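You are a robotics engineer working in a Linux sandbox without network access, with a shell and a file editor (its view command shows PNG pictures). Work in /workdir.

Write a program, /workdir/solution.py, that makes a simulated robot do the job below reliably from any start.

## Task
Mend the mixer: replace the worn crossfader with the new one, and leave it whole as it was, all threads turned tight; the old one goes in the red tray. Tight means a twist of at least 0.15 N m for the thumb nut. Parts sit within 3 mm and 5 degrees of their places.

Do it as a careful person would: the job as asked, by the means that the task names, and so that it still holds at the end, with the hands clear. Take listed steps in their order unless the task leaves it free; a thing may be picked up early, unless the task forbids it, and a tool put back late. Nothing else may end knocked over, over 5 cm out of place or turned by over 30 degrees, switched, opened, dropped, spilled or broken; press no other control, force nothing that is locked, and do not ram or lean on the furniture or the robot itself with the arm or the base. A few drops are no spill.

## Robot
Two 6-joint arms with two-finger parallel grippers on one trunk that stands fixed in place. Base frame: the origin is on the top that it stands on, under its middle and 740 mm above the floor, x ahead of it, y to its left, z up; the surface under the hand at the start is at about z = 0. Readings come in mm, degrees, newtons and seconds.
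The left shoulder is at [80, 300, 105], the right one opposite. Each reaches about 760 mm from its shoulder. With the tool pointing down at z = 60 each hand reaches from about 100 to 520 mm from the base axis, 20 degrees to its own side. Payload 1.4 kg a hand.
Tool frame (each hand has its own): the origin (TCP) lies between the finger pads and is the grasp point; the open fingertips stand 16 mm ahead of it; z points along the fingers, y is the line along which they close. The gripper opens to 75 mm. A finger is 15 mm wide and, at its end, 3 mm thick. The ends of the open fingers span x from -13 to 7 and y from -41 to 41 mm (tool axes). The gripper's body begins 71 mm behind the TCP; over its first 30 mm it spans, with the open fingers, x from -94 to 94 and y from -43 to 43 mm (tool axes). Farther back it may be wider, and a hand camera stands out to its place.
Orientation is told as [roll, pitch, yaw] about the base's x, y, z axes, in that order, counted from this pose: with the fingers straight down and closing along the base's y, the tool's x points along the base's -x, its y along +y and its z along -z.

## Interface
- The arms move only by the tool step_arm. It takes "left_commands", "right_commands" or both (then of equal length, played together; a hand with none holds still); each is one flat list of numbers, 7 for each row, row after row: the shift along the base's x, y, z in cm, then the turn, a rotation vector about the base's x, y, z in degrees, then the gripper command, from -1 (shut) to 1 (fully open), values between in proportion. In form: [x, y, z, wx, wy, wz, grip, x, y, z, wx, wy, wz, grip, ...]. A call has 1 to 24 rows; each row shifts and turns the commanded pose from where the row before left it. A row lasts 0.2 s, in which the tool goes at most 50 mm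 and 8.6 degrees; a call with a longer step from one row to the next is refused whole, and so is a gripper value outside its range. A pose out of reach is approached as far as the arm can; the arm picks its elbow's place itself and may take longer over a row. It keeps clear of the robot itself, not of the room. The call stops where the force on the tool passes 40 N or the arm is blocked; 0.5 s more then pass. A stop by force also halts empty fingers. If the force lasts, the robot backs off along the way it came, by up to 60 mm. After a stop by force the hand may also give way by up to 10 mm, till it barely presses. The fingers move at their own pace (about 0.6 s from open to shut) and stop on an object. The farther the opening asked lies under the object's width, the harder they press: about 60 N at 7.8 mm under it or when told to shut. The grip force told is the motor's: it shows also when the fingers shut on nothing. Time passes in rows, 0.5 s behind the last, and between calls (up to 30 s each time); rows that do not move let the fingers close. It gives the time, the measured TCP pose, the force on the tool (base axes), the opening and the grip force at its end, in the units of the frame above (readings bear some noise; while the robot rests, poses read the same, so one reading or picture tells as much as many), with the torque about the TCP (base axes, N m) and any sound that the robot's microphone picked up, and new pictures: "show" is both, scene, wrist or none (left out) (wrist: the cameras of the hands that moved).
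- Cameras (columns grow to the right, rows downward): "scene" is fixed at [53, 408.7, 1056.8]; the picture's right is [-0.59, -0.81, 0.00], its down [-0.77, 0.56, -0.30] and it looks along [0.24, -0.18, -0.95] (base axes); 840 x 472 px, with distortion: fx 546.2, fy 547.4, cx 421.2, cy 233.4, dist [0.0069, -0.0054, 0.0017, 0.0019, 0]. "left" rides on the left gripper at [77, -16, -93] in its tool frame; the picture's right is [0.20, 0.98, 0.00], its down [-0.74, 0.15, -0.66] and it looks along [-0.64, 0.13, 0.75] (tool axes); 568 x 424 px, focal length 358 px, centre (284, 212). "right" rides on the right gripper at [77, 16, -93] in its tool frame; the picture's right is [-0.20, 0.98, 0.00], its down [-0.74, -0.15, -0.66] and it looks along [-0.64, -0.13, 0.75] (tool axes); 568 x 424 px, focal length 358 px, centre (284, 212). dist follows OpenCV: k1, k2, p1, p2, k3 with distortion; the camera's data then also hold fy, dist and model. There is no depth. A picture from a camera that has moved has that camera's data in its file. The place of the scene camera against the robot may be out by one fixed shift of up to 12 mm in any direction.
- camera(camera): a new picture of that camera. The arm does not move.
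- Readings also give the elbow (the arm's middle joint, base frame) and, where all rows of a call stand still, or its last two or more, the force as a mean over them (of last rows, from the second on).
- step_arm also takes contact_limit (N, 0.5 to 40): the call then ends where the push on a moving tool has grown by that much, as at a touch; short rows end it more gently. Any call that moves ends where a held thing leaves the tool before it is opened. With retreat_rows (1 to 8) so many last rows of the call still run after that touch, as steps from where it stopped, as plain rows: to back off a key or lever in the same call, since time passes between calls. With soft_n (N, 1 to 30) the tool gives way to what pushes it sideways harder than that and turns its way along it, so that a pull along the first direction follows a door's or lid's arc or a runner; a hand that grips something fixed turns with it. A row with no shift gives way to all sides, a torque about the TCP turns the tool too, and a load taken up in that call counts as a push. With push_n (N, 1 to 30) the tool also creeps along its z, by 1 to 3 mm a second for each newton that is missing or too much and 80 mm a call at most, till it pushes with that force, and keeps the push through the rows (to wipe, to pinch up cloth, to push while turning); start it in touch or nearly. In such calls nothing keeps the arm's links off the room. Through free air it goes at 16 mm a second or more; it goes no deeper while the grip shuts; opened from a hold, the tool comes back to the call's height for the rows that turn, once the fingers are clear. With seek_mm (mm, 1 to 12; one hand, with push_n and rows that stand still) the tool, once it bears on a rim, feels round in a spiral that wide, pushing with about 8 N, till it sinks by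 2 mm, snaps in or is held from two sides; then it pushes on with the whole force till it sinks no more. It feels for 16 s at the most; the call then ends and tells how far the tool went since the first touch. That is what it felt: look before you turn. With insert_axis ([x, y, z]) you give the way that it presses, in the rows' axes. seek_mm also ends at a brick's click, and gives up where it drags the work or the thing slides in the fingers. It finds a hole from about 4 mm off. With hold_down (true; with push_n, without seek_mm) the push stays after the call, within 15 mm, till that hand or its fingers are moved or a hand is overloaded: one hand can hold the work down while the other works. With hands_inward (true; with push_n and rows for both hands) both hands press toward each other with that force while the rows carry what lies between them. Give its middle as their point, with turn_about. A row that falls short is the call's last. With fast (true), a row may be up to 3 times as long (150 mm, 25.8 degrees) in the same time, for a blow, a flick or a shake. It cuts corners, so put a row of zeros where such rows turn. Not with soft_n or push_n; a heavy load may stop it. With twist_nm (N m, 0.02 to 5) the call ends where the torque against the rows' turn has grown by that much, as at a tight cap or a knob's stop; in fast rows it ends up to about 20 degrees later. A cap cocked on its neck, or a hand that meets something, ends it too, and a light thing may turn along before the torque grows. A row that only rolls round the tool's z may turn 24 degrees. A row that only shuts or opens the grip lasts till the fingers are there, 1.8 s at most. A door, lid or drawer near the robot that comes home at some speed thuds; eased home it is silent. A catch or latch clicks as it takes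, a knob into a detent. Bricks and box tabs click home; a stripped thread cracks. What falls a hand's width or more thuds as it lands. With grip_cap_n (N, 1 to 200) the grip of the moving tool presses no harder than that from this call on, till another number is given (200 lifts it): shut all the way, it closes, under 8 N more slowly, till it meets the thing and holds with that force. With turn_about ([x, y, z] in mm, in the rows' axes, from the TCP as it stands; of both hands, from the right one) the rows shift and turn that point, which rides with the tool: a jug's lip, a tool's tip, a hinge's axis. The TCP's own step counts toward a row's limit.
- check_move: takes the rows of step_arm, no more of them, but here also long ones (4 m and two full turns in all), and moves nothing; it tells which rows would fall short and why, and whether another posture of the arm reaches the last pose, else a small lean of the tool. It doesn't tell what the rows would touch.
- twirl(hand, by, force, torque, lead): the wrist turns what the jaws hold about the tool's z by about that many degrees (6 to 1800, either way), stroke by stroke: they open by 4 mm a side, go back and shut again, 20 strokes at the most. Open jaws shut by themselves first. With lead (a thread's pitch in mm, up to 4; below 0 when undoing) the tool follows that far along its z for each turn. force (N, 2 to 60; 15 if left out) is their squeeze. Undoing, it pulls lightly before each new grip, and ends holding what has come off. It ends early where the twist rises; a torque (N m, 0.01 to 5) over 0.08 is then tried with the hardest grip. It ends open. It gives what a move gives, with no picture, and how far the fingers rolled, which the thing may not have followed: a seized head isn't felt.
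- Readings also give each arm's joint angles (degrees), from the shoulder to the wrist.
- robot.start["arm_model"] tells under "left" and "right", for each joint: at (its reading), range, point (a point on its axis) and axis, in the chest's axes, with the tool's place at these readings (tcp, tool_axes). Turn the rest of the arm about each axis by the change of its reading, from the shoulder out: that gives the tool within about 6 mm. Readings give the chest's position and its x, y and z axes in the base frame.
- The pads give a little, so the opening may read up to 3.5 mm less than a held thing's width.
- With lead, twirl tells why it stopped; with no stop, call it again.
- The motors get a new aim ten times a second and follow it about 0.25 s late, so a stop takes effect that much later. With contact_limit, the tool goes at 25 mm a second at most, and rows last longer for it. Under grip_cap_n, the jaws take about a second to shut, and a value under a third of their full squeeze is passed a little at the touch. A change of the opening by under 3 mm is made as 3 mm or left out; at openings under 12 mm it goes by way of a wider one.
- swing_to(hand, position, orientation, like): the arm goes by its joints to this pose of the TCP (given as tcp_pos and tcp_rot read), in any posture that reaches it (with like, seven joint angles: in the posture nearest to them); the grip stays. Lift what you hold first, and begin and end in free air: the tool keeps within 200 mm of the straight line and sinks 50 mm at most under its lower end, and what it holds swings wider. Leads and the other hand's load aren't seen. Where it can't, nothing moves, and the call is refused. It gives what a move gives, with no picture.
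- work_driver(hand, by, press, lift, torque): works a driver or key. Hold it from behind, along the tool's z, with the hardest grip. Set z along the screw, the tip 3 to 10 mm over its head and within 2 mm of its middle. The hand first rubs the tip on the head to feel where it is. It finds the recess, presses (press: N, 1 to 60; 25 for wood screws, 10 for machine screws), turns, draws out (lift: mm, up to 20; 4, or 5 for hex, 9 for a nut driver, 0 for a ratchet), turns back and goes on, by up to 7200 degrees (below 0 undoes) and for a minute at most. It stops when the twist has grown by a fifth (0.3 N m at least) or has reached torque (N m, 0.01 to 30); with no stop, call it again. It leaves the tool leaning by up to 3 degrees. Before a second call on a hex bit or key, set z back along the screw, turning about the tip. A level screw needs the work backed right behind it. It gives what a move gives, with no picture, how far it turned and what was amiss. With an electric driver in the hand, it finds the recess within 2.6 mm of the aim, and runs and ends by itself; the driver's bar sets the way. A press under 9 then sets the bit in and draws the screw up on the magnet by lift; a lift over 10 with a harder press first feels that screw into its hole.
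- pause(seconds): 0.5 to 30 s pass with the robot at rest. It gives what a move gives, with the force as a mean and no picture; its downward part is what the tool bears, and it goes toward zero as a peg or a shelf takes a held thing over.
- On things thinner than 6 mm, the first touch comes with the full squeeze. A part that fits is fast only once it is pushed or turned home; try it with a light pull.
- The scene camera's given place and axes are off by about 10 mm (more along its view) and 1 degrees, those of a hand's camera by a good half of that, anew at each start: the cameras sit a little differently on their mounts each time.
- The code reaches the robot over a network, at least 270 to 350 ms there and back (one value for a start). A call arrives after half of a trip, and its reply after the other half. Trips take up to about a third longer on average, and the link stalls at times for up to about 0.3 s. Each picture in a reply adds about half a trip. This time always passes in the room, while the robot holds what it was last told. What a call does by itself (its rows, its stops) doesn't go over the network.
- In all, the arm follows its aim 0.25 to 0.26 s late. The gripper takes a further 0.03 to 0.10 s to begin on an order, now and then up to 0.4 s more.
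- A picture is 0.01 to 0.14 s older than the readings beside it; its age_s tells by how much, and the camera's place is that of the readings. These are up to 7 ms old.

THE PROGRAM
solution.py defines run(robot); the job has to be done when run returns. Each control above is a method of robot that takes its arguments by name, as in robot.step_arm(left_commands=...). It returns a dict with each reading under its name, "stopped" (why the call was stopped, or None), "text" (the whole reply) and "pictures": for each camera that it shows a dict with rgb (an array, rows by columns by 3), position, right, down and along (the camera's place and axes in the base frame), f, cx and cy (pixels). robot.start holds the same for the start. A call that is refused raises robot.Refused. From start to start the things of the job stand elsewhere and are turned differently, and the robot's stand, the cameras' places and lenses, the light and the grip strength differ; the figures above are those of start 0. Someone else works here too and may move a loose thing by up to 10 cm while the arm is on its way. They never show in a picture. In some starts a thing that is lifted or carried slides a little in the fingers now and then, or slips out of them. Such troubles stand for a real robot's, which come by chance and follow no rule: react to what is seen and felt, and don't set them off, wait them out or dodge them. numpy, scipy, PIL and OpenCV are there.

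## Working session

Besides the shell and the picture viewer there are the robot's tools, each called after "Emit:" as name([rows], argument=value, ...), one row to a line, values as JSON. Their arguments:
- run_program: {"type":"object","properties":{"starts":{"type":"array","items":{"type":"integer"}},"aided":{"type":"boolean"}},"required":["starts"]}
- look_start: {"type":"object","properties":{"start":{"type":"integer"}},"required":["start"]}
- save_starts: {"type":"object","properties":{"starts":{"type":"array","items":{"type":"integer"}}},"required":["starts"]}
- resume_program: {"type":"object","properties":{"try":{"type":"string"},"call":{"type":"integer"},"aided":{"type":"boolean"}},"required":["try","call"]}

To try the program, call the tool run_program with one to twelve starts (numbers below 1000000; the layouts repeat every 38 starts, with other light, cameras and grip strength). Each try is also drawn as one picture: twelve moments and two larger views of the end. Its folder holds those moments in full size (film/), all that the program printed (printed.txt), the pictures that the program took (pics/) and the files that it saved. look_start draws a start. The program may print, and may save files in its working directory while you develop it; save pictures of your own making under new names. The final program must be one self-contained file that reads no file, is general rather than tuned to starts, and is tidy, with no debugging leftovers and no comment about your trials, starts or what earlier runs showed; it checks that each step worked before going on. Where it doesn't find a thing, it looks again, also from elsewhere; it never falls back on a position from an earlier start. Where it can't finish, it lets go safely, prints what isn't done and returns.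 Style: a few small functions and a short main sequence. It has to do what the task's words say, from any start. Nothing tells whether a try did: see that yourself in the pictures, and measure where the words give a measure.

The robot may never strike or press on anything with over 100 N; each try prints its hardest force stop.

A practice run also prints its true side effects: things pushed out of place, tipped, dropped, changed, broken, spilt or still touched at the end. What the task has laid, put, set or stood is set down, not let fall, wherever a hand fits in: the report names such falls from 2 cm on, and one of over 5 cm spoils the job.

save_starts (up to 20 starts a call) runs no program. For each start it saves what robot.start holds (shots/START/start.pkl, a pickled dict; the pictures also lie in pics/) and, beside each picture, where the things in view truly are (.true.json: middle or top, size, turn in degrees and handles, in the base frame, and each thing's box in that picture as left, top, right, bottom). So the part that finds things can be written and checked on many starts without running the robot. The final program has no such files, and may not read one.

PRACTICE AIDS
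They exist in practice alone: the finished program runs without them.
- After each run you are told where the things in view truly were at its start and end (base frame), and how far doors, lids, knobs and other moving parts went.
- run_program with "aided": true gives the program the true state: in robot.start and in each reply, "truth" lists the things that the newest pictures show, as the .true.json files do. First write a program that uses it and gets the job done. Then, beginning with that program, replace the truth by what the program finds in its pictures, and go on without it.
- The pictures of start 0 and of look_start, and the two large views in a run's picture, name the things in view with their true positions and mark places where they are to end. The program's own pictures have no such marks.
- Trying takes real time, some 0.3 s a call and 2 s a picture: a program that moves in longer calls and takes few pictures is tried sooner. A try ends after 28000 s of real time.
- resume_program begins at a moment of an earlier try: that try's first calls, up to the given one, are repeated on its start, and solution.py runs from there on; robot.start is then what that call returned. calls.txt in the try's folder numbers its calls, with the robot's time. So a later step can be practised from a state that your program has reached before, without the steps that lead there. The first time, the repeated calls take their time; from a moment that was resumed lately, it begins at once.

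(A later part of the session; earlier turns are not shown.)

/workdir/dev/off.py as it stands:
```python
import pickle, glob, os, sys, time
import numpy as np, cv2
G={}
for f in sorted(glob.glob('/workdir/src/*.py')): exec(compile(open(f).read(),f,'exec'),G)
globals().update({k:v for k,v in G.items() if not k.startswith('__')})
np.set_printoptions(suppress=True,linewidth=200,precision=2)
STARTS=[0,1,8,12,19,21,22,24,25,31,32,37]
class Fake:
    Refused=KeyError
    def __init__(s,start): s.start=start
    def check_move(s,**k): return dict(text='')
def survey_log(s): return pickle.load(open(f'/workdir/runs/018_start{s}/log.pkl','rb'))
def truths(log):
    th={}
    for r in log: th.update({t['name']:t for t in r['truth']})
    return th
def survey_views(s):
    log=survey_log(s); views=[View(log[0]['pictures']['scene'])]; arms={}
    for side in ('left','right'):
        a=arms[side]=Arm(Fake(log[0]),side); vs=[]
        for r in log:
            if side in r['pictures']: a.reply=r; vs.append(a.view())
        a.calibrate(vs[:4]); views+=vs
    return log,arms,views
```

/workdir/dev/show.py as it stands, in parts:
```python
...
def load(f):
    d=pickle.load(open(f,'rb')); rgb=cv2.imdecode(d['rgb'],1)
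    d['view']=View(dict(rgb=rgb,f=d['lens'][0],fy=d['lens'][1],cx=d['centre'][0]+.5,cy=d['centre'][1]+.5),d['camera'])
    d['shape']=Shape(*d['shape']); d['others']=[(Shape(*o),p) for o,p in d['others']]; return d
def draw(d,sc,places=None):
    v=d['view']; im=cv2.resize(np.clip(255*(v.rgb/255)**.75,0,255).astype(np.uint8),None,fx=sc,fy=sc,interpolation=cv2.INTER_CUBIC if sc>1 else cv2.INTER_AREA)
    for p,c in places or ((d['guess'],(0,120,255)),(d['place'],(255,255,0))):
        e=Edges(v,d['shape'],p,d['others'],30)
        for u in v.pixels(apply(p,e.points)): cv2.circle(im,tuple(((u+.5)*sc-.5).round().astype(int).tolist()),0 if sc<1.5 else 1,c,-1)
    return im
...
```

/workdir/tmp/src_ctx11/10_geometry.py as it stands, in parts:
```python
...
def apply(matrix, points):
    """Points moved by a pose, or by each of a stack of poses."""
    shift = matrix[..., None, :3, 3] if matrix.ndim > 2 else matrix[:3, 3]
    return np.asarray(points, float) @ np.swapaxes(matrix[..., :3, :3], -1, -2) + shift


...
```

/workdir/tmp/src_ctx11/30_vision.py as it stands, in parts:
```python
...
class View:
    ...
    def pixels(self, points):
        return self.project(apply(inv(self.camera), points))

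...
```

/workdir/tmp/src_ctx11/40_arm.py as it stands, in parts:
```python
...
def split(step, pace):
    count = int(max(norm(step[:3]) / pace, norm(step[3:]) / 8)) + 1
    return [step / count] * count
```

```bash
cd /workdir && cat dev/lg.sh && W=175 sh dev/lg.sh 041_start99 495 564
```

```text
#!/bin/sh
# lg.sh TRY from to [grep pattern]
awk -F'[][|]' -v a=$2 -v b=$3 '$2>=a && $2<=b' runs/$1/log.txt | grep -v '    check ' | grep -E "${4:-.}" | sed -e 's/  */ /g; s/\[ /[/g; s/ \]/]/g; s/|[0-9]*\] \./]/; s/{"side.*//; s/; the commanded.*//; s/.grip_cap_n.: /cap/' | cut -c1-${W:-190}
[495] l 20 d [0. 0. 0.] [0. 0. 0.] -> [465.5 228.6 91.] [3.3 -7.8 32.6] gap 22.1 F [5.9 2.7 1.5] Tz 0.01 
[496] l 3 d [0. 0. -8.8] [0. 0. 0.] -> [465.4 228.8 90.6] [3. -8.1 32.7] gap 22.1 F [7.3 2.3 6.6] Tz -0.01 
[497] l 3 d [0. 0. 16.8] [0. 0. 0.] -> [466.1 228.9 91.7] [3.7 -7.4 32.6] gap 22.1 F [1. 3.7 -4.8] Tz 0.06 
[497|1329] SINKS left nut False [-7.4 0.1 11.5] entry-depth 6.199999999999999
[498] l 11 d [-5.8 -1.5 7.4] [-1.3 0.6 -0.2] -> [458.1 224.7 99.] [2.7 -5.5 32.1] gap 22.1 F [3.6 3.5 -0.4] Tz 0.0 PIC 
[498|1332] track left nut True q=0.69 moved [-0.3 -0.6 0. -0. 0.4 0.2] miss [-1.9 0. -21.8]
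[498|1332] inspect left nut q=0.17 moved [0.1 0.1 0. -0. 0. 0.]
[499] l 11 d [2.2 2. -0.5] [0.6 -0.1 0.4] -> [458.1 224.9 99.5] [3. -5.5 32.6] gap 22.1 F [5.6 1.6 -0.6] Tz -0.02 PIC 
[499|1336] track left nut True q=0.69 moved [-0. 0.3 -0.2 -0. 0.1 0.1] miss [-1.9 0.1 -21.8]
[499|1336] inspect left nut q=0.23 moved [-1. -0.6 -0.2 -0. 0. 0.]
[500] l 11 d [2.3 2.1 -1.1] [0.4 0. 0.1] -> [431.6 217.4 104.5] [5.2 0.7 31.5] gap 22.1 F [-1.8 -0.1 -1.2] Tz 0.01 PIC 
[500|1339] track left nut True q=0.74 moved [3. -1.1 0.5 -0.2 -1.2 -0.1] miss [-4.4 -0.4 -21.4]
[500|1339] inspect left nut q=0.04 moved [-4.5 -2.7 -0.2 -0.1 0.2 0.]
[501] l 13 d [30.9 8.8 -5.7] [1.5 -7.7 1.] -> [450.2 220.8 100.2] [3. -3.6 32.1] gap 22.1 F [-1.2 -0.6 1.4] Tz 0.05 PIC 
[501|1343] track left nut True q=0.76 moved [1.4 3.8 -0.6 0.6 -0.4 0.1] miss [-2.6 -0.3 -21.7]
[501|1343] inspect left nut q=0.27 moved [-1.2 -0.7 -0.2 -0. 0. 0.]
[502] l 5 d [0. 0. -8.] [0. 0. 0.] -> [449.2 220.4 98.1] [2.7 -3.6 32.1] gap 22.1 F [-0.4 -1.5 3.1] Tz -0.02 
[503] l 20 d [0. 0. 0.] [0. 0. 0.] -> [448.5 219.5 96.3] [2.6 -3.3 32.1] gap 22.1 F [0. -1.6 1.9] Tz 0.01 
[504] l 3 d [0. 0. -8.8] [0. 0. 0.] -> [446.7 218.7 92.1] [2.3 -3. 32.1] gap 22.1 F [-0.3 -2.7 4.4] Tz -0.01 
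[505] l 3 d [0. 0. 16.8] [0. 0. 0.] -> [450.9 219.1 98.8] [2.4 -3.5 32.1] gap 22.1 F [-3.1 -0.5 -0.3] Tz 0.05 
[505|1354] SINKS left nut False [20.3 -1.7 11.7] entry-depth 6.199999999999999
[506] l 12 d [14.7 7.4 0.1] [2.3 -3.1 0.7] -> [451.8 219.4 99.6] [3.2 -4. 32.2] gap 22.1 F [-4.3 -2.3 1.] Tz 0.01 PIC 
[506|1357] track left nut True q=0.76 moved [0.8 1. 0.3 0.1 -0.1 0.1] miss [-2.5 -0.1 -21.7]
[506|1357] inspect left nut q=0.12 moved [-3.9 -2.5 -0.5 -0.1 0.2 0.]
[507] l 12 d [14.5 8.3 0.4] [1.6 -3.2 0.8] -> [452.7 219.7 100.1] [3.4 -4.2 32.2] gap 22.1 F [-5.6 -3.4 1.7] Tz 0.04 PIC 
[507|1361] track left nut True q=0.76 moved [0.5 0.4 0. 0.2 -0.1 0.] miss [-2.4 -0. -21.7]
[507|1361] inspect left nut q=0.08 moved [-3.6 -2.3 -0.5 -0.1 0.2 0.]
[508] l 12 d [14. 8.6 0.6] [1.6 -3.1 0.8] -> [453.4 220.4 100.7] [3.1 -4.3 32.2] gap 22.1 F [-6.4 -6. 4.] Tz 0.03 PIC 
[508|1364] track left nut True q=0.76 moved [0.4 0.5 0.1 0.1 -0.1 0.1] miss [-2.3 -0.1 -21.7]
[508|1364] inspect left nut q=0.26 moved [-1.1 -0.7 -0.2 -0. 0. 0.]
[509] l 12 d [13.3 8.5 0.8] [1.7 -2.9 1.] -> [454.6 221.3 101.2] [3.2 -4.7 32.1] gap 22.1 F [-9.8 -5.7 4.9] Tz 0.0 PIC 
[509|1368] track left nut True q=0.76 moved [0.7 1. -0.2 0.2 -0.1 0.] miss [-2.2 0. -21.8]
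[509|1368] inspect left nut q=0.03 moved [-3.8 -2.4 -0.6 -0.1 0.2 0.]
[510] l 5 d [0. 0. -8.] [0. 0. 0.] -> [454.8 221.5 101.3] [2.9 -5. 32.1] gap 22.1 F [-7.4 -6.2 9.7] Tz 0.03 
[511] l 20 d [-0. -0. 0.] [0. 0. 0.] -> [517.3 257.9 90.9] [1.3 -20.1 36.1] gap 22.1 F [0.7 -1.7 0.9] Tz 0.03 
[512] l 3 d [0. 0. -8.8] [0. 0. 0.] -> [517.7 257.6 83.5] [1.3 -20.1 36.] gap 22.1 F [1.7 -0.3 0.6] Tz -0.03 
[512|1377] SINKS left nut True [-63.6 6.4 7.3] entry-depth 6.199999999999999
[513] l 1 d [0. 0. 0.] [0. 0. 0.] -> [517.7 258.2 83.8] [1.2 -20.1 36.1] gap 41.0 F [-0.1 0. -0.6] Tz 0.0 
[514] l 6 d [0.2 0. 50.] [0. 0. 0.] -> [517.9 257.9 134.] [1. -20.4 36.2] gap 41.0 F [-2.2 -0.1 -1.1] Tz -0.02 PIC 
[516|1380] plan left nut w23.4 lean10 to [463.6 230.9 57.7] roll -42->-42
[518] l 16 d [-54.7 -29.1 -8.1] [-5.6 11.7 -2.8] -> [463.4 229.5 124.7] [3.4 -7.5 32.9] gap 41.0 F [1.2 -0.7 0.7] Tz -0.01 PIC 
[518|1387] track left nut True q=0.66 moved [-5.2 -2.7 -1.5 -1.4 0.9 -0.7] miss [-4.5 -1.3 -62.3]
[519] l 12 d [-6.8 -5. -15.6] [-1.7 0.6 -0.8] -> [457.2 224.4 109.8] [2.3 -6.3 32.2] gap 41.0 F [1.3 0.8 0.7] Tz 0.04 PIC 
[519|1390] track left nut True q=0.61 moved [1.2 -1.1 0.9 0.6 0.6 0.7] miss [3. 2.6 -46.5]
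[520] l 13 d [2.6 1. -24.6] [0.6 0.8 0.7] -> [459. 224.8 85.6] [3.1 -5.8 32.9] gap 41.0 F [-0.3 -0.1 0.2] Tz -0.02 PIC 
[520|1394] track left nut True q=0.60 moved [1.4 0.2 0.7 0. -0.9 -0.] miss [2.4 2.4 -21.6]
[521] l 11 d [1.8 0.7 0.3] [0.2 -0.9 -0.1] -> [460.8 225. 85.3] [2.9 -6.5 32.7] gap 41.0 F [-0.5 0.3 -0.3] Tz 0.0 PIC 
[521|1398] track left nut True q=0.60 moved [0.2 0.1 -0.1 0.2 0. 0.] miss [0.8 2.3 -21.4]
[523] l 24 d [-10.6 17.3 51.7] [-6.1 1.7 -105.] -> [451.3 245.4 134.9] [-1.2 -6.6 -71.] gap 41.0 F [-2.8 0.9 -2.] Tz 0.04 
[524] l 19 d [13.6 -12.6 -41.4] [-2. 3. -29.7] -> [464.8 230.7 95.7] [-4.3 -10.3 -100.9] gap 41.0 F [-0.3 -0.5 0.3] Tz 0.03 PIC 
[524|1409] track left nut True q=0.48 moved [3.2 -2.8 -0.2 -0.9 -0.2 -0.1] miss [0. -6.1 -32.]
[525] l 11 d [3.8 -0.7 4.3] [-0.8 -0.2 -0.2] -> [468. 229.3 99.9] [-4. -10.9 -101.4] gap 41.0 F [-0.9 -0.1 0.6] Tz -0.02 PIC 
[525|1412] track left nut True q=0.48 moved [-0. 0. 0.2 -0. -0.1 -0.1] miss [-3.2 -4.7 -36.]
[526] l 12 d [-1.2 -1.9 -14.3] [-0.1 0. 0.3] -> [466.8 227.3 84.9] [-3.9 -11.1 -100.8] gap 41.0 F [0.3 0.9 -0.1] Tz 0.01 PIC 
[526|1416] track left nut True q=0.45 moved [0.9 -0.2 -0.4 -0.1 0.2 -0.] miss [-1.1 -3. -21.5]
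[527] l 19 d [-5.6 -2.1 -0.3] [10.2 -0.3 134.4] -> [460.7 223.9 84.7] [2.8 -6.4 32.3] gap 41.0 F [-2.7 0.5 -1.3] Tz -0.01 
[528] l 21 d [5.6 2.1 -0.1] [-10.2 0.3 -134.4] -> [467.1 229.5 84.2] [-3.8 -10.8 -100.2] gap 5.3 F [-1.7 0.8 -0.5] Tz 0.02 {cap25, 'twist_nm': 0.2} 
[528|1430] PRINT Trouble: the left nut is not on its stud.
[529] l 1 d [0.3 2.2 -0.3] [0.3 -0.2 0.6] -> [467.5 231.5 84.] [-3.9 -10.8 -99.9] gap 5.3 F [-4.1 2.2 -0.6] Tz 0.01 
[530] l 1 d [0. 0. 0.] [0. 0. 0.] -> [467.5 230.1 83.8] [-3.9 -10.8 -100.2] gap 41.3 F [-1. -0.5 -0.3] Tz 0.02 
[531] l 2 d [0. 0. 10.] [0. 0. 0.] -> [467. 230. 94.] [-3.9 -10.8 -100.2] gap 41.3 F [-1.3 0.3 0.6] Tz -0.02 PIC 
[533] l 24 d [-119.8 20.1 55.7] [10.1 1.8 90.] -> [347.9 250.8 150.2] [-0.6 -0.7 -10.5] gap 74.9 F [3.2 -1.1 1.8] Tz 0.04 
[534] l 8 d [-1.7 -0.1 0.1] [1. 0.7 0.4] -> [345.6 250.5 150.4] [0.2 -0.2 -10.1] gap 74.9 F [0. 0.5 -0.5] Tz -0.01 PIC 
[534|1442] find left nut LOST 1 None
[536] l 17 d [-43.9 42.7 -0.3] [-0.2 0.2 8.5] -> [301.4 292.5 150.9] [-0.1 0.1 -1.7] gap 74.9 F [0. -0.1 0.2] Tz 0.03 PIC 
[536|1451] find left nut LOST 1 (array([803.7, 477.1, 1.4]), 132, np.float64(1.0))
[536|1451] locate left nut at [803.7 477.1 1.4] up [0. 0. 1.] hd 72 truth []
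[536|1451] PRINT Trouble: there is no way to move the left nut.
[537] l 1 d [0. 0. 0.] [0. 0. 0.] -> [301.4 292.6 150.9] [-0.1 0.1 -1.7] gap 74.9 F [-0.1 -0.9 0.5] Tz 0.02 
[538] l 3 d [0. 0. 15.] [0. 0. 0.] -> [301.3 292.8 165.1] [-0.1 0. -1.7] gap 74.9 F [-1.1 0. -1.1] Tz -0.01 PIC 
[540] l 18 d [40.8 74.6 -15.2] [0.1 -0. 15.1] -> [341.9 367.6 150.7] [0.1 0. 13.5] gap 74.9 F [0.3 -0.5 0.3] Tz 0.02 PIC 
[540|1480] find left nut LOST 1 (array([831.3, 444.5, 17.3]), 0, np.float64(-0.0))
[540|1480] locate left nut at [831.3 444.5 17.3] up [0. -1. -0.] hd 0 truth []
[540|1480] PRINT Trouble: there is no way to move the left nut.
[541] l 1 d [0. 0. 0.] [0. 0. 0.] -> [341.9 367.8 150.8] [0.1 -0.1 13.5] gap 74.9 F [-0.7 -0.7 0.4] Tz 0.02 
[542] l 2 d [0. 0. 10.] [0. 0. 0.] -> [342. 367.4 159.9] [0.1 -0.2 13.5] gap 74.9 F [-1.2 -1. -0.7] Tz 0.01 PIC 
[544] l 15 d [3.1 -14. -9.9] [-0.1 0.2 -2.9] -> [345.7 353.5 150.] [0. 0.2 10.7] gap 74.9 F [0.8 0.5 -0.4] Tz 0.01 PIC 
[544|1502] find left nut LOST 1 (array([828.9, 464.2, 22.9]), 0, np.float64(-1.0))
[544|1502] locate left nut at [828.9 464.2 22.9] up [0. 0. -1.] hd -0 truth []
[544|1502] PRINT Trouble: there is no way to move the left nut.
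[545] l 1 d [0. 0. 0.] [0. 0. 0.] -> [345.6 353.5 149.9] [0. 0.2 10.7] gap 74.9 F [0.1 0.4 0.3] Tz 0.02 
[546] l 2 d [0. 0. 10.] [0. 0. 0.] -> [344.9 353.4 159.2] [0. 0.1 10.6] gap 74.9 F [0.4 0.5 -0.4] Tz 0.01 PIC 
[548] l 15 d [-1.3 7.3 -9.2] [0. -0.1 1.4] -> [344.3 360.4 150.8] [-0.1 0.1 12.1] gap 74.9 F [0.5 -0.3 -0.3] Tz 0.02 PIC 
[548|1529] find left nut LOST 1 (array([386.9, 373.7, -2.]), 48, np.float64(-0.0))
[548|1529] locate left nut at [386.9 373.7 -2.] up [0. -1. -0.] hd 48 truth []
[548|1529] PRINT Trouble: there is no way to move the left nut.
[549] l 1 d [0. 0. 0.] [0. 0. 0.] -> [344.3 360.5 150.9] [-0.1 0.1 12.1] gap 74.9 F [-0.4 1.2 -0.2] Tz -0.01 
[550] l 2 d [0. 0. 10.] [0. 0. 0.] -> [343.5 360.3 161.8] [-0.1 0. 12.1] gap 74.9 F [-0.6 -0.7 -1.3] Tz -0.01 PIC 
[552] l 18 d [-63.9 -10.8 -11.4] [0.1 -0. 0.6] -> [279.9 349.7 149.5] [0.1 0.2 12.5] gap 74.9 F [0.2 -0.1 0.5] Tz -0.02 PIC 
[552|1555] find left nut LOST 1 None
[554] l 17 d [-67.9 14.8 0.6] [0. -0.2 10.5] -> [212.9 364.6 150.2] [-0.1 -0.1 23.] gap 74.9 F [-0.8 -0.2 0.] Tz -0.01 PIC 
[554|1564] find left nut LOST 1 (array([642.1, 642.2, 21.]), 30, np.float64(-1.0))
[554|1564] locate left nut at [642.1 642.2 21.] up [-0. -0. -1.] hd 45 truth []
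[554|1564] PRINT Trouble: there is no way to move the left nut.
[555] l 1 d [0. 0. 0.] [0. 0. 0.] -> [213. 364.7 150.3] [-0.2 -0.1 23.] gap 74.9 F [-0.6 -0.6 -0.8] Tz -0.03 
[556] l 3 d [0. 0. 15.] [0. 0. 0.] -> [212.9 364.9 164.8] [-0.2 -0.1 23.] gap 74.9 F [-1.2 -1.8 -2.5] Tz 0.03 PIC 
[558] l 20 d [97.3 81.9 -14.8] [0.1 0.2 7.4] -> [309.5 446.2 150.5] [0. 0. 30.4] gap 74.9 F [-0.2 -0.8 0.4] Tz 0.01 PIC 
[558|1593] find left nut LOST 1 None
[560] l 16 d [-13.5 22.5 -0.5] [-0. 0. 5.1] -> [296.6 468.9 150.1] [0. 0.1 35.6] gap 74.9 F [0.6 0.3 -0.4] Tz 0.04 PIC 
[560|1603] find left nut LOST 1 None
[562] l 17 d [25.5 -44.6 -0.1] [0.1 -0.1 -10.2] -> [321.7 424.4 150.2] [0. 0.1 25.4] gap 74.9 F [-1.3 0.5 -0.2] Tz -0.02 PIC 
[562|1612] find left nut LOST 1 (array([317.4, 400.3, 17.2]), 40, np.float64(-0.0))
[562|1612] locate left nut at [317.4 400.3 17.2] up [-0. -1. -0.] hd 40 truth []
[564] l 22 d [-141.6 -124.2 -0.5] [0. -0.1 -25.4] -> [180.4 300.7 149.8] [0.2 -0.4 -0.1] gap 74.9 F [0.5 0.3 0.1] Tz 0.0 PIC 
[564|1623] PRINT Not done: screw on the left nut, screw on the right nut, press on the left cap, press on the right cap, press on the red cap.
[564|1623] END cpu 285
```

```bash
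cd /workdir && W=165 sh dev/lg.sh 041_start99 462 494 | grep -v "^\[4[0-9]*|[0-9]*\] track" ; ls runs/041_start99 | head -30; sed -n '498,503p' runs/041_start99/calls.txt | cut -c1-300
```

```text
[463] l 24 d [-21.5 3.8 26.7] [-1.7 -0.1 -14.6] -> [459.1 229.2 135.2] [2. -7.8 32.4] gap 22.1 F [-5.1 0.6 -2.8] Tz -0.04 
[464] l 12 d [0.7 -0.1 -14.1] [0.3 2. 0.] -> [461.3 229.6 120.3] [3.3 -6.8 32.7] gap 22.1 F [-0.6 0.4 0.8] Tz 0.0 PIC 
[464|1229] inspect left nut q=0.40 moved [-1.4 -0.9 -0.3 -0. 0. 0.]
[465] l 11 d [2.1 -2.6 -7.1] [-0.2 0.4 0.2] -> [462.6 226.2 112.7] [3.6 -6.1 32.8] gap 22.1 F [-1.7 -0.2 -1.] Tz -0.01 PIC 
[465|1232] inspect left nut q=0.42 moved [-1.4 -0.9 -0.3 -0. 0. 0.]
[466] l 12 d [-0.1 0.3 -14.1] [-0.1 -0.5 -0.1] -> [463.9 226.4 101.1] [2.6 -6.7 32.9] gap 22.1 F [-1.1 -0.2 1.5] Tz -0.01 PIC 
[466|1236] inspect left nut q=0.42 moved [-3. -2. -0.6 -0.1 0.2 0.]
[467] l 11 d [-0.5 1. -3.] [0.4 0.6 0.1] -> [463.9 226.4 101.1] [2.8 -6.7 32.7] gap 22.1 F [0.2 0.5 1.9] Tz 0.01 PIC 
[467|1240] inspect left nut q=0.42 moved [-3. -1.9 -0.6 -0.1 0.2 0.]
[468] l 11 d [-0.5 1.1 -2.9] [0.3 0.4 0.2] -> [464. 226.4 101.1] [2.8 -6.5 33.] gap 22.1 F [-0.5 -0.3 2.4] Tz -0.01 PIC 
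[468|1243] inspect left nut q=0.42 moved [-3. -2. -0.6 -0.1 0.2 0.]
[469] l 11 d [-0.7 0.9 -3.] [0.4 0.3 -0.2] -> [463.9 227.1 101.1] [3. -7. 32.8] gap 22.1 F [-1.6 -0.3 3.5] Tz 0.01 PIC 
[469|1247] inspect left nut q=0.41 moved [-3. -1.9 -0.6 -0.1 0.2 0.]
[470] l 5 d [0. 0. -8.] [0. 0. 0.] -> [463.5 227.1 100.7] [2.6 -7.4 32.8] gap 22.1 F [1.9 0.4 9.4] Tz 0.0 
[471] l 20 d [0. 0. 0.] [0. 0. 0.] -> [463.6 227. 100.6] [2.6 -7.5 32.8] gap 22.1 F [0.7 -0.1 8.7] Tz 0.01 
[472] l 3 d [0. 0. -8.8] [0. 0. 0.] -> [463.3 226.8 100.1] [2.2 -7.9 32.8] gap 22.1 F [0.8 0. 11.9] Tz 0.01 
[473] l 3 d [0. 0. 16.8] [0. 0. 0.] -> [464.1 226.6 100.9] [2.9 -7.2 32.7] gap 22.1 F [-3.3 0.6 0.7] Tz 0.01 
[473|1257] SINKS left nut False [0.4 1.4 21.] entry-depth 6.199999999999999
[474] l 11 d [-2.7 0.3 -2.5] [0.1 0.8 0.3] -> [463.9 227.2 100.9] [2.8 -7.1 33.2] gap 22.1 F [1.7 -0.2 6.] Tz 0.02 PIC 
[474|1260] inspect left nut q=0.39 moved [-3. -2. -0.7 -0.2 0.3 0.]
[475] l 11 d [-2.6 -0.3 -2.7] [0.1 0.7 -0.2] -> [463.7 226.7 100.8] [2.9 -7.2 32.8] gap 22.1 F [-0.3 0.1 6.1] Tz 0.02 PIC 
[475|1264] inspect left nut q=0.39 moved [-3. -1.9 -0.7 -0.2 0.3 0.]
[476] l 11 d [-2.6 -0.3 -2.6] [0.1 0.9 -0.] -> [463.5 226.6 100.9] [3. -7.2 33.1] gap 22.1 F [0. 0.3 5.5] Tz 0.04 PIC 
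[476|1267] inspect left nut q=0.37 moved [-3. -1.9 -0.7 -0.2 0.3 0.]
[477] l 11 d [-2.5 -0.3 -2.6] [-0.1 0.9 -0.4] -> [463. 226.2 100.8] [2.8 -7.2 32.9] gap 22.1 F [-0.9 -0.1 7.7] Tz -0.01 PIC 
[477|1271] inspect left nut q=0.38 moved [-3. -1.9 -0.7 -0.2 0.3 0.]
[478] l 5 d [0. 0. -8.] [0. 0. 0.] -> [462.7 226.2 100.2] [2.5 -7.5 32.9] gap 22.1 F [1.6 0.4 11.9] Tz 0.0 
[479] l 20 d [0. -0. 0.] [0. 0. 0.] -> [462.8 226.8 100.2] [2.5 -7.4 32.8] gap 22.1 F [1.8 -0.8 12.2] Tz 0.0 
[480] l 3 d [0. 0. -8.8] [0. 0. 0.] -> [462.7 226.8 99.8] [2.3 -7.7 32.8] gap 22.1 F [1.6 -0.5 15.7] Tz 0.05 
[481] l 3 d [0. 0. 16.8] [0. 0. 0.] -> [462.8 226.6 100.7] [2.8 -7.1 32.8] gap 22.1 F [-2. 0.3 5.9] Tz -0.01 
[481|1281] SINKS left nut False [-0.3 0.6 21.] entry-depth 6.199999999999999
[482] l 11 d [1.5 1.6 -2.8] [0.1 0.9 -0.] -> [463.8 227.1 100.9] [3.3 -6.2 32.7] gap 22.1 F [-0.2 -0.4 8.3] Tz -0.02 PIC 
[482|1284] inspect left nut q=0.39 moved [-3.1 -2. -0.6 -0.1 0.2 0.]
[483] l 11 d [0.7 2. -3.1] [0.2 -0.1 0.1] -> [463.7 228. 100.7] [3. -6.4 32.8] gap 22.1 F [0.5 -0.1 9.4] Tz 0.05 PIC 
[483|1288] inspect left nut q=0.39 moved [-3.1 -2. -0.6 -0.2 0.3 0.]
[484] l 11 d [0.8 1.8 -3.] [0.4 0.2 0.2] -> [463.9 228.4 100.7] [3. -6.3 32.7] gap 22.1 F [-1. 0.8 10.8] Tz 0.0 PIC 
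[484|1291] inspect left nut q=0.36 moved [-3.1 -1.9 -0.6 -0.2 0.3 0.]
[485] l 11 d [0.8 1.6 -3.] [0.4 0.2 0.2] -> [464. 228.5 100.6] [3.3 -6.3 32.9] gap 22.1 F [1. -0.8 12.7] Tz 0.06 PIC 
[485|1295] inspect left nut q=0.38 moved [-3.1 -2. -0.6 -0.2 0.2 0.]
[486] l 5 d [0. 0. -8.] [0. 0. 0.] -> [464. 228.6 100.3] [3. -6.7 33.] gap 22.1 F [1.6 0.4 17.4] Tz 0.02 
[487] l 20 d [0. 0. 0.] [0. 0. 0.] -> [464.4 228.4 100.1] [2.9 -6.9 33.] gap 22.1 F [0. -0.2 15.4] Tz 0.03 
[488] l 3 d [0. 0. -8.8] [0. 0. 0.] -> [466. 229.8 98.] [2.8 -7.5 33.] gap 22.1 F [0.6 0. 18.8] Tz 0.06 
[489] l 3 d [0. 0. 16.8] [0. 0. 0.] -> [469.2 232.2 90.6] [3.9 -7.1 33.] gap 22.1 F [-3.3 -0.2 6.6] Tz 0.03 
[489|1305] SINKS left nut False [-3.5 1.1 19.5] entry-depth 6.199999999999999
[490] l 11 d [-5.7 -5.6 7.4] [-0.7 0.3 -0.] -> [468.1 230.2 90.7] [4.2 -7. 33.2] gap 22.1 F [1.5 1.5 5.8] Tz 0.04 PIC 
[490|1308] inspect left nut q=0.03 moved [-3.8 -2.5 -0.7 -0.1 0.1 0.]
[491] l 11 d [-6. -5.6 8.] [-1.1 0. -0.8] -> [466.9 229.5 90.9] [3.8 -7.5 32.8] gap 22.1 F [3.5 1.2 4.7] Tz -0.01 PIC 
[491|1312] inspect left nut q=0.22 moved [-4.4 -2.8 -0.9 -0.1 0.2 0.]
[492] l 11 d [-5.7 -5.6 7.8] [-1.2 0.6 -0.4] -> [466. 228.9 91.3] [4.1 -7.4 32.6] gap 22.1 F [2.7 2.4 0.2] Tz 0.0 PIC 
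[492|1315] inspect left nut q=0.01 moved [-2. -1.3 -0.4 -0.1 0.1 0.]
[493] l 11 d [-5.3 -5.3 7.5] [-1.4 0.4 -0.3] -> [465.8 228.6 91.8] [3.7 -7.4 32.6] gap 22.1 F [3.8 2.8 -2.1] Tz -0.02 PIC 
[493|1319] inspect left nut q=0.06 moved [-2.3 -1.5 -0.5 -0.1 0.1 0.]
[494] l 5 d [0. 0. -8.] [0. 0. 0.] -> [465.5 228.7 91.] [3.4 -7.7 32.6] gap 22.1 F [6.6 2.8 2.2] Tz 0.01 
calls.txt
ck00.pkl
ck01.pkl
ck02.pkl
ck03.pkl
ck04.pkl
ck05.pkl
ck06.pkl
ck07.pkl
ck08.pkl
ck09.pkl
ck10.pkl
film
film.png
finds
fits
log.txt
pics
printed.txt
solution.py
498 1332.2 s step_arm
499 1335.8 s step_arm
500 1339.4 s step_arm
501 1343.4 s step_arm
502 1345.8 s step_arm
503 1350.7 s step_arm
```

```bash
cd /workdir && W=170 sh dev/lg.sh 041_start99 440 466 ; cat dev/show.py; python3 dev/show.py 041_start99 0.8 3 464 465 466 467 490 500
```

```text
[441|1174] plan left nut w23.4 lean10 to [480.4 227.5 55.4] roll -11->-56
[443] l 24 d [-88.4 357.3 -45.9] [-0.3 -2.7 101.9] -> [278.7 442.7 75.5] [0.8 -9.8 44.8] gap 41.8 F [2. 0.9 0.8] Tz 0.01 
[444] l 5 d [0.7 0.6 0.] [-0.1 -0.6 -0.3] -> [279.7 442.5 75.7] [0.6 -10. 44.7] gap 41.8 F [0.6 0. -0.4] Tz -0.01 PIC 
[444|1187] find left nut 1 (array([280.3, 441.5, -7.3]), -135, np.float64(1.0))
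[444|1187] locate left nut at [280.3 441.5 -7.3] up [0. -0. 1.] hd -135 truth []
[445] l 13 d [-1.3 -3. -43.2] [-0.4 -0.4 0.] -> [278.7 439.7 34.1] [-0.1 -10.3 44.8] gap 41.8 F [0.1 0.2 0.] Tz -0.03 
[446] l 1 d [0. 0. -5.] [0. 0. 0.] -> [279.2 439.6 30.] [-0.1 -10.4 44.9] gap 41.8 F [0. 0.4 0.4] Tz -0.04 
[447] l 1 d [0. 0. -5.] [0. 0.1 -0.1] -> [278.3 439.1 24.8] [-0.1 -10.3 44.9] gap 41.8 F [-0.1 0.8 0.6] Tz -0.02 
[448] l 1 d [0. 0. -5.] [0. 0. 0.] -> [278.9 439.6 19.4] [-0.1 -10.4 44.9] gap 41.8 F [-0.3 -0.9 0.4] Tz 0.01 
[449] l 1 d [0. 0. -5.] [-0.1 0. -0.1] -> [278.6 439.6 16.3] [-0.1 -10.1 44.9] gap 41.8 F [2.1 0. 3.1] Tz 0.11 
[450] l 1 d [0. 0. -5.] [0.1 -0.1 -0.1] -> [278.5 439.8 16.1] [-0.1 -10.1 44.9] gap 41.8 F [0. -0.6 6.3] Tz 0.09 
[451] l 1 d [0. 0. -5.] [0.1 -0.1 -0.1] -> [278.7 439.6 15.9] [-0.1 -10.1 44.8] gap 41.8 F [-0.7 -0.4 11.6] Tz 0.1 
[452] l 3 d [0. -0.1 17.8] [-0.2 0.2 0.4] -> [276.1 438.2 17.7] [0.1 -9.4 44.9] gap 41.8 F [-0.2 0. -1.2] Tz -0.02 
[452|1199] feel_level left nut level -1.1
[453] l 11 d [-1.3 -2.8 10.9] [0.4 -0.4 -0.1] -> [276.9 435.9 31.7] [-0.1 -10.3 44.7] gap 41.8 F [-0.4 -1.8 -0.3] Tz -0.04 PIC 
[453|1203] track left nut True q=0.37 moved [1.7 -1.1 0. -0. 0. 0.1] miss [2.6 1.5 -32.8]
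[454] l 11 d [0.6 -0.4 -11.1] [-0.2 0.2 0.2] -> [278.2 436.5 20.4] [0.1 -10.3 45.1] gap 41.8 F [1.3 1.3 0.6] Tz 0.0 PIC 
[454|1206] track left nut True q=0.45 moved [-0.3 0.8 -0. 0. 0. 0.] miss [1. 1.7 -21.5]
[455] l 1 d [0. 0. 0.] [0. 0. 0.] -> [278.2 436. 20.5] [0. -10.2 45.1] gap 22.6 F [0.2 0.1 0.] Tz 0.02 {cap200} 
[456] l 5 d [0. 0. 45.] [0. 0. 0.] -> [275.7 434.6 64.1] [0. -10. 45.1] gap 22.3 F [-2.2 -1.7 -0.5] Tz 0.08 
[457|1210] plan left nut w23.4 lean10 to [480.4 227.5 55.4] roll -12->-56
[459] l 24 d [203. -211.3 41.] [2.4 3.7 3.2] -> [480.5 225.2 108.4] [4.1 -9.6 47.3] gap 22.1 F [2.5 -1.2 1.] Tz -0.02 
[460] l 5 d [1. 0.5 0.7] [-0.6 -0.3 -0.3] -> [481.8 225.1 108.1] [3.8 -9.3 47.2] gap 22.1 F [-2.1 0.6 -0.9] Tz -0.02 PIC 
[460|1218] inspect left nut q=0.42 moved [-1.1 -1.2 -0.4 -0. 0. 0.]
[460|1218] track left nut True q=0.86 moved [-21.1 1.7 3.6 -1.1 1.4 0.4] miss [-1.2 0.8 -21.8]
[461|1218] plan left nut w23.4 lean10 to [459.3 229.2 58.9] roll -57->-42
[463] l 24 d [-21.5 3.8 26.7] [-1.7 -0.1 -14.6] -> [459.1 229.2 135.2] [2. -7.8 32.4] gap 22.1 F [-5.1 0.6 -2.8] Tz -0.04 
[464] l 12 d [0.7 -0.1 -14.1] [0.3 2. 0.] -> [461.3 229.6 120.3] [3.3 -6.8 32.7] gap 22.1 F [-0.6 0.4 0.8] Tz 0.0 PIC 
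[464|1229] inspect left nut q=0.40 moved [-1.4 -0.9 -0.3 -0. 0. 0.]
[464|1229] track left nut True q=0.73 moved [-0.8 -1.6 -1.5 -0.2 0.2 0.1] miss [-1.6 0.4 -21.8]
[465] l 11 d [2.1 -2.6 -7.1] [-0.2 0.4 0.2] -> [462.6 226.2 112.7] [3.6 -6.1 32.8] gap 22.1 F [-1.7 -0.2 -1.] Tz -0.01 PIC 
[465|1232] track left nut True q=0.70 moved [0.7 -0.6 0.4 0. -0.2 -0.1] miss [-1.9 0.4 -21.8]
[465|1232] inspect left nut q=0.42 moved [-1.4 -0.9 -0.3 -0. 0. 0.]
[466] l 12 d [-0.1 0.3 -14.1] [-0.1 -0.5 -0.1] -> [463.9 226.4 101.1] [2.6 -6.7 32.9] gap 22.1 F [-1.1 -0.2 1.5] Tz -0.01 PIC 
[466|1236] track left nut True q=0.71 moved [0.9 0.9 -0.4 0. -0. 0.2] miss [-1.5 0.2 -21.8]
[466|1236] inspect left nut q=0.42 moved [-3. -2. -0.6 -0.1 0.2 0.]
"""show.py TRY scale cols calls... : overlays of recorded fits -> tmp/o.png"""
import sys; sys.path.insert(0,'/workdir/dev')
from off import *
def load(f):
    d=pickle.load(open(f,'rb')); rgb=cv2.imdecode(d['rgb'],1)
    d['view']=View(dict(rgb=rgb,f=d['lens'][0],fy=d['lens'][1],cx=d['centre'][0]+.5,cy=d['centre'][1]+.5),d['camera'])
    d['shape']=Shape(*d['shape']); d['others']=[(Shape(*o),p) for o,p in d['others']]; return d
def draw(d,sc,places=None):
    v=d['view']; im=cv2.resize(np.clip(255*(v.rgb/255)**.75,0,255).astype(np.uint8),None,fx=sc,fy=sc,interpolation=cv2.INTER_CUBIC if sc>1 else cv2.INTER_AREA)
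    for p,c in places or ((d['guess'],(0,120,255)),(d['place'],(255,255,0))):
        e=Edges(v,d['shape'],p,d['others'],30)
        for u in v.pixels(apply(p,e.points)): cv2.circle(im,tuple(((u+.5)*sc-.5).round().astype(int).tolist()),0 if sc<1.5 else 1,c,-1)
    return im
if __name__=='__main__':
    t,sc,cols=sys.argv[1],float(sys.argv[2]),int(sys.argv[3]); ims=[]
    for c in sys.argv[4:]:
        tt,c=c.split(':') if ':' in c else (t,c)
        n,_,tag=c.partition('_')
        for f in sorted(glob.glob(f'/workdir/runs/{tt}/fits/{int(n):04d}_{tag}*.pkl')):
            d=load(f); im=draw(d,sc); cv2.putText(im,f"{os.path.basename(f)[:-4]} q{d['q']:.2f}",(4,14),0,.5,(255,0,255),1); ims.append(im)
    ims+=[ims[0]*0]*(-len(ims)%cols)
    cv2.imwrite('/workdir/tmp/o.png',np.vstack([np.hstack(ims[i:i+cols]) for i in range(0,len(ims),cols)])[...,::-1])
```

View /workdir/tmp/o.png

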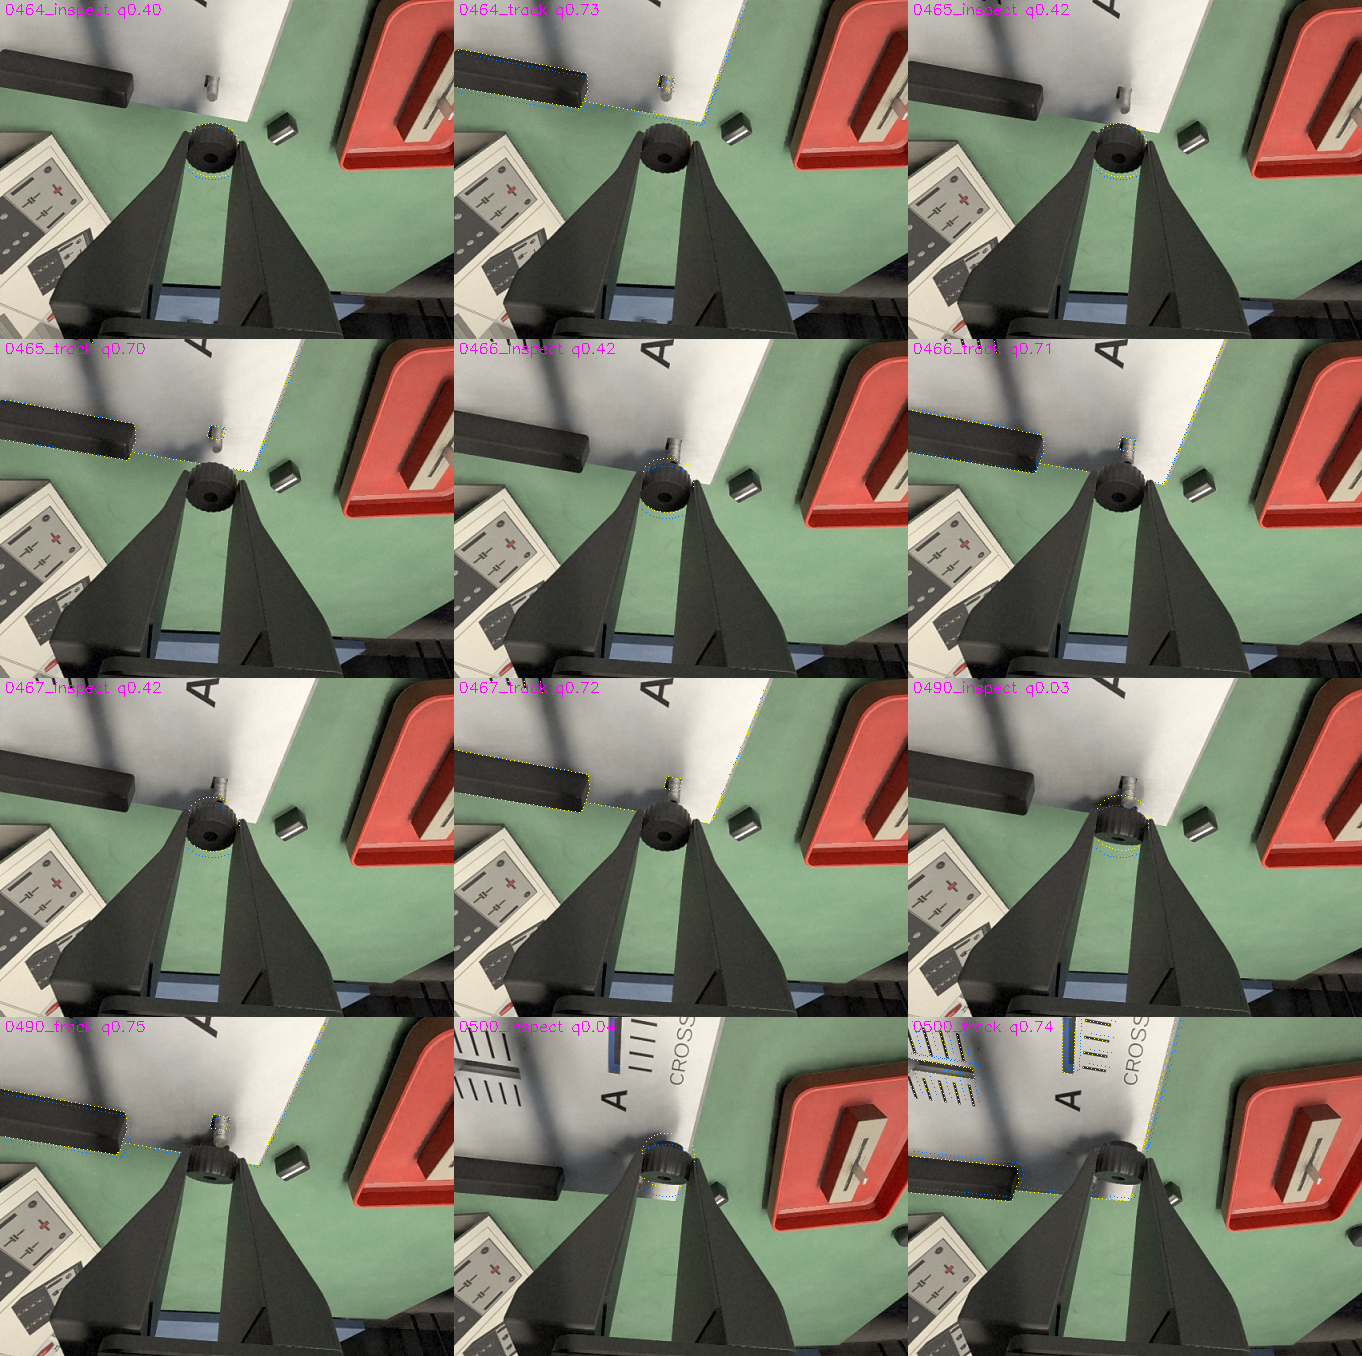

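```bash
cd /workdir && cat > dev/zoom.py <<'EOF'
"""zoom.py TRY cols half calls... : crops around recorded fits -> tmp/o.png"""
import sys; sys.path.insert(0,'/workdir/dev')
from show import *
t,cols,h=sys.argv[1],int(sys.argv[2]),int(sys.argv[3]); ims=[]; sc=240/(2*h)
for c in sys.argv[4:]:
    tt,c=c.split(':') if ':' in c else (t,c)
    n,_,tag=c.partition('_')
    for f in sorted(glob.glob(f'/workdir/runs/{tt}/fits/{int(n):04d}_{tag}*.pkl')):
        d=load(f); v=d['view']; pts=np.vstack([c for c,_,_ in d['shape'].faces]); u=v.pixels(apply(d['place'],pts.mean(0)))
        v.rgb=255*(v.rgb/255)**.7
        im=draw(d,sc,[(d['place'],(255,255,0))]); im=cv2.getRectSubPix(im,(240,240),tuple((u*sc).tolist())); cv2.putText(im,f"{tt[9:]}:{n} q{d['q']:.2f}",(4,14),0,.5,(255,0,255),1); ims.append(im)
ims+=[ims[0]*0]*(-len(ims)%cols)
cv2.imwrite('/workdir/tmp/o.png',np.vstack([np.hstack(ims[i:i+cols]) for i in range(0,len(ims),cols)])[...,::-1])
EOF
grep -h "inspect.*nut" runs/041_start96/log.txt | head -8 | cut -c1-90; grep -h "inspect.*nut" runs/041_start99/log.txt | head -3 | cut -c1-90; grep -h "plan.*nut" runs/041_start96/log.txt | tail -8 | cut -c1-90
for r in runs/04[1]_*/ runs/038_*/; do echo -n "$(basename $r): "; grep -h "inspect.*nut" $r/log.txt | sed 's/.*q=\([0-9.]*\).*/\1/' | tr '\n' ' ' | cut -c1-110; echo; done
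```

```text
[186|538] inspect left nut q=0.60 moved [ 2.7  1.6  0.2  0.1 -0.2  0. ]
[249|779] inspect right nut q=0.95 moved [ 0.6  1.1  0.1  0.  -0.   0. ]
[405|1092] inspect left nut q=0.80 moved [-0.2 -0.1 -0.1 -0.1  0.1 -0. ]
[406|1096] inspect left nut q=0.76 moved [-0.2 -0.1 -0.1 -0.1  0.1  0. ]
[407|1099] inspect left nut q=0.61 moved [-0.5 -0.2 -0.1 -0.   0.1  0. ]
[491|1387] inspect right nut q=0.80 moved [ 0.   0.  -0.1 -0.1  0.1 -0. ]
[492|1391] inspect right nut q=0.61 moved [ 0.   0.  -0.1 -0.1  0.1  0. ]
[493|1394] inspect right nut q=0.56 moved [-0.2 -0.3 -0.1 -0.   0.   0. ]
[218|619] inspect left nut q=0.95 moved [ 0.3  0.3 -0.  -0.2  0.2  0. ]
[281|864] inspect right nut q=0.62 moved [ 1.3  1.3  0.2  0.1 -0.1  0. ]
[460|1218] inspect left nut q=0.42 moved [-1.1 -1.2 -0.4 -0.   0.   0. ]
[200|551] plan right nut w23.4 lean0 to [480. 280.   0.] roll -95->-58
[246|769] plan right nut w23.4 lean0 to [480. 280.   0.] roll -95->-58
[386|1045] plan left nut w23.4 lean0 to [354.7 194.9  59.9] roll 84->-37
[402|1081] plan left nut w23.4 lean0 to [354.7 194.9  59.9] roll 85->-37
[414|1112] plan left nut w23.4 lean0 to [361.6 191.3  59.4] roll -38->-38
[471|1344] plan right nut w23.4 lean0 to [258.3  59.   60.6] roll -58->-95
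[488|1378] plan right nut w23.4 lean0 to [258.3  59.   60.6] roll -57->-95
[510|1437] plan right nut w23.4 lean0 to [256.3  60.2  58.8] roll -96->-96
041_start101: 0.93 0.82 0.36 0.42 0.32 0.34 0.32 0.25 0.32 0.34 0.54 0.57 0.58 0.58 0.60 0.63 

041_start102: 0.77 0.71 0.72 0.50 0.63 0.62 0.58 0.58 0.46 0.43 

041_start105: 0.33 0.78 0.52 0.53 0.50 0.41 0.36 0.43 0.43 0.46 0.64 0.49 0.34 0.34 0.36 0.40 0.38 0.34 

041_start107: 
041_start108: 0.63 0.37 0.45 0.33 0.41 0.44 0.43 0.48 0.48 0.44 0.50 

041_start112: 0.51 0.70 0.65 0.58 0.48 0.52 0.49 0.60 0.47 0.45 

041_start83: 0.77 0.70 0.78 0.56 0.57 0.47 0.56 0.73 0.53 0.33 0.39 

041_start86: 0.92 0.74 0.34 0.49 0.71 0.00 0.70 0.57 0.61 0.60 0.64 0.58 0.37 0.31 0.37 

041_start94: 0.90 0.58 0.74 0.72 0.55 0.68 0.51 0.42 0.43 0.49 0.54 0.41 0.42 0.51 0.52 0.49 0.51 0.44 0.42 0.42 0.41 0.50 

041_start96: 0.60 0.95 0.80 0.76 0.61 0.80 0.61 0.56 0.58 0.57 0.53 0.59 0.56 0.59 

041_start97: 0.77 0.56 0.69 0.43 0.47 0.52 0.50 0.50 0.58 0.63 0.56 0.55 

041_start99: 0.95 0.62 0.42 0.40 0.42 0.42 0.42 0.42 0.41 0.39 0.39 0.37 0.38 0.39 0.39 0.36 0.38 0.03 0.22 0.01 0.06 0.17 

038_start55: 0.51 0.92 0.57 0.51 0.42 0.46 0.39 0.44 0.64 0.59 0.44 

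038_start56: 0.45 0.63 

038_start58: 0.83 0.93 0.91 0.88 0.68 0.76 0.88 0.57 0.54 0.54 0.61 

038_start61: 
038_start64: 
038_start65: 0.90 0.82 0.70 0.46 0.52 0.54 0.65 0.56 0.38 0.40 0.37 0.36 0.38 0.42 0.41 

038_start66: 0.79 0.50 0.81 0.81 0.80 0.55 0.56 0.59 0.60 0.73 0.68 0.51 0.50 0.51 0.54 

038_start67: 
038_start68: 0.64 0.88 0.47 0.39 0.39 0.43 0.42 0.34 0.35 0.31 0.41 0.34 0.44 0.32 0.37 0.30 0.35 0.33 0.34 0.34 0.34 0.35 

038_start71: 0.49 0.44 0.62 0.62 0.42 0.44 0.45 0.44 0.43 0.50 0.47 0.52 0.48 0.50 0.50 0.51 0.51 

038_start72: 0.86 0.32 0.85 0.67 0.72 0.69 0.51 0.38 0.43 0.44 0.43 

038_start73: 0.24 0.30 0.42 0.34 0.39 0.39 0.38 0.39 0.37 0.30 0.19 0.25 0.21 0.24 
```

```bash
cd /workdir && python3 dev/zoom.py 041_start99 6 50 453 454 460_i 464_i 465_i 466_i 218_i 281_i 041_start96:405_i 041_start96:407_i 041_start96:491_i 041_start96:493_i $(grep -h "inspect.*nut" runs/038_start73/log.txt | sed 's/^\[\([0-9]*\).*/038_start73:\1_i/' | sed -n '1p;2p;3p;5p;11p;12p') $(grep -h "inspect.*nut" runs/041_start101/log.txt | sed 's/^\[\([0-9]*\).*/041_start101:\1_i/' | sed -n '3p;4p;5p;8p;11p;13p')
```

```text
(no output)
```

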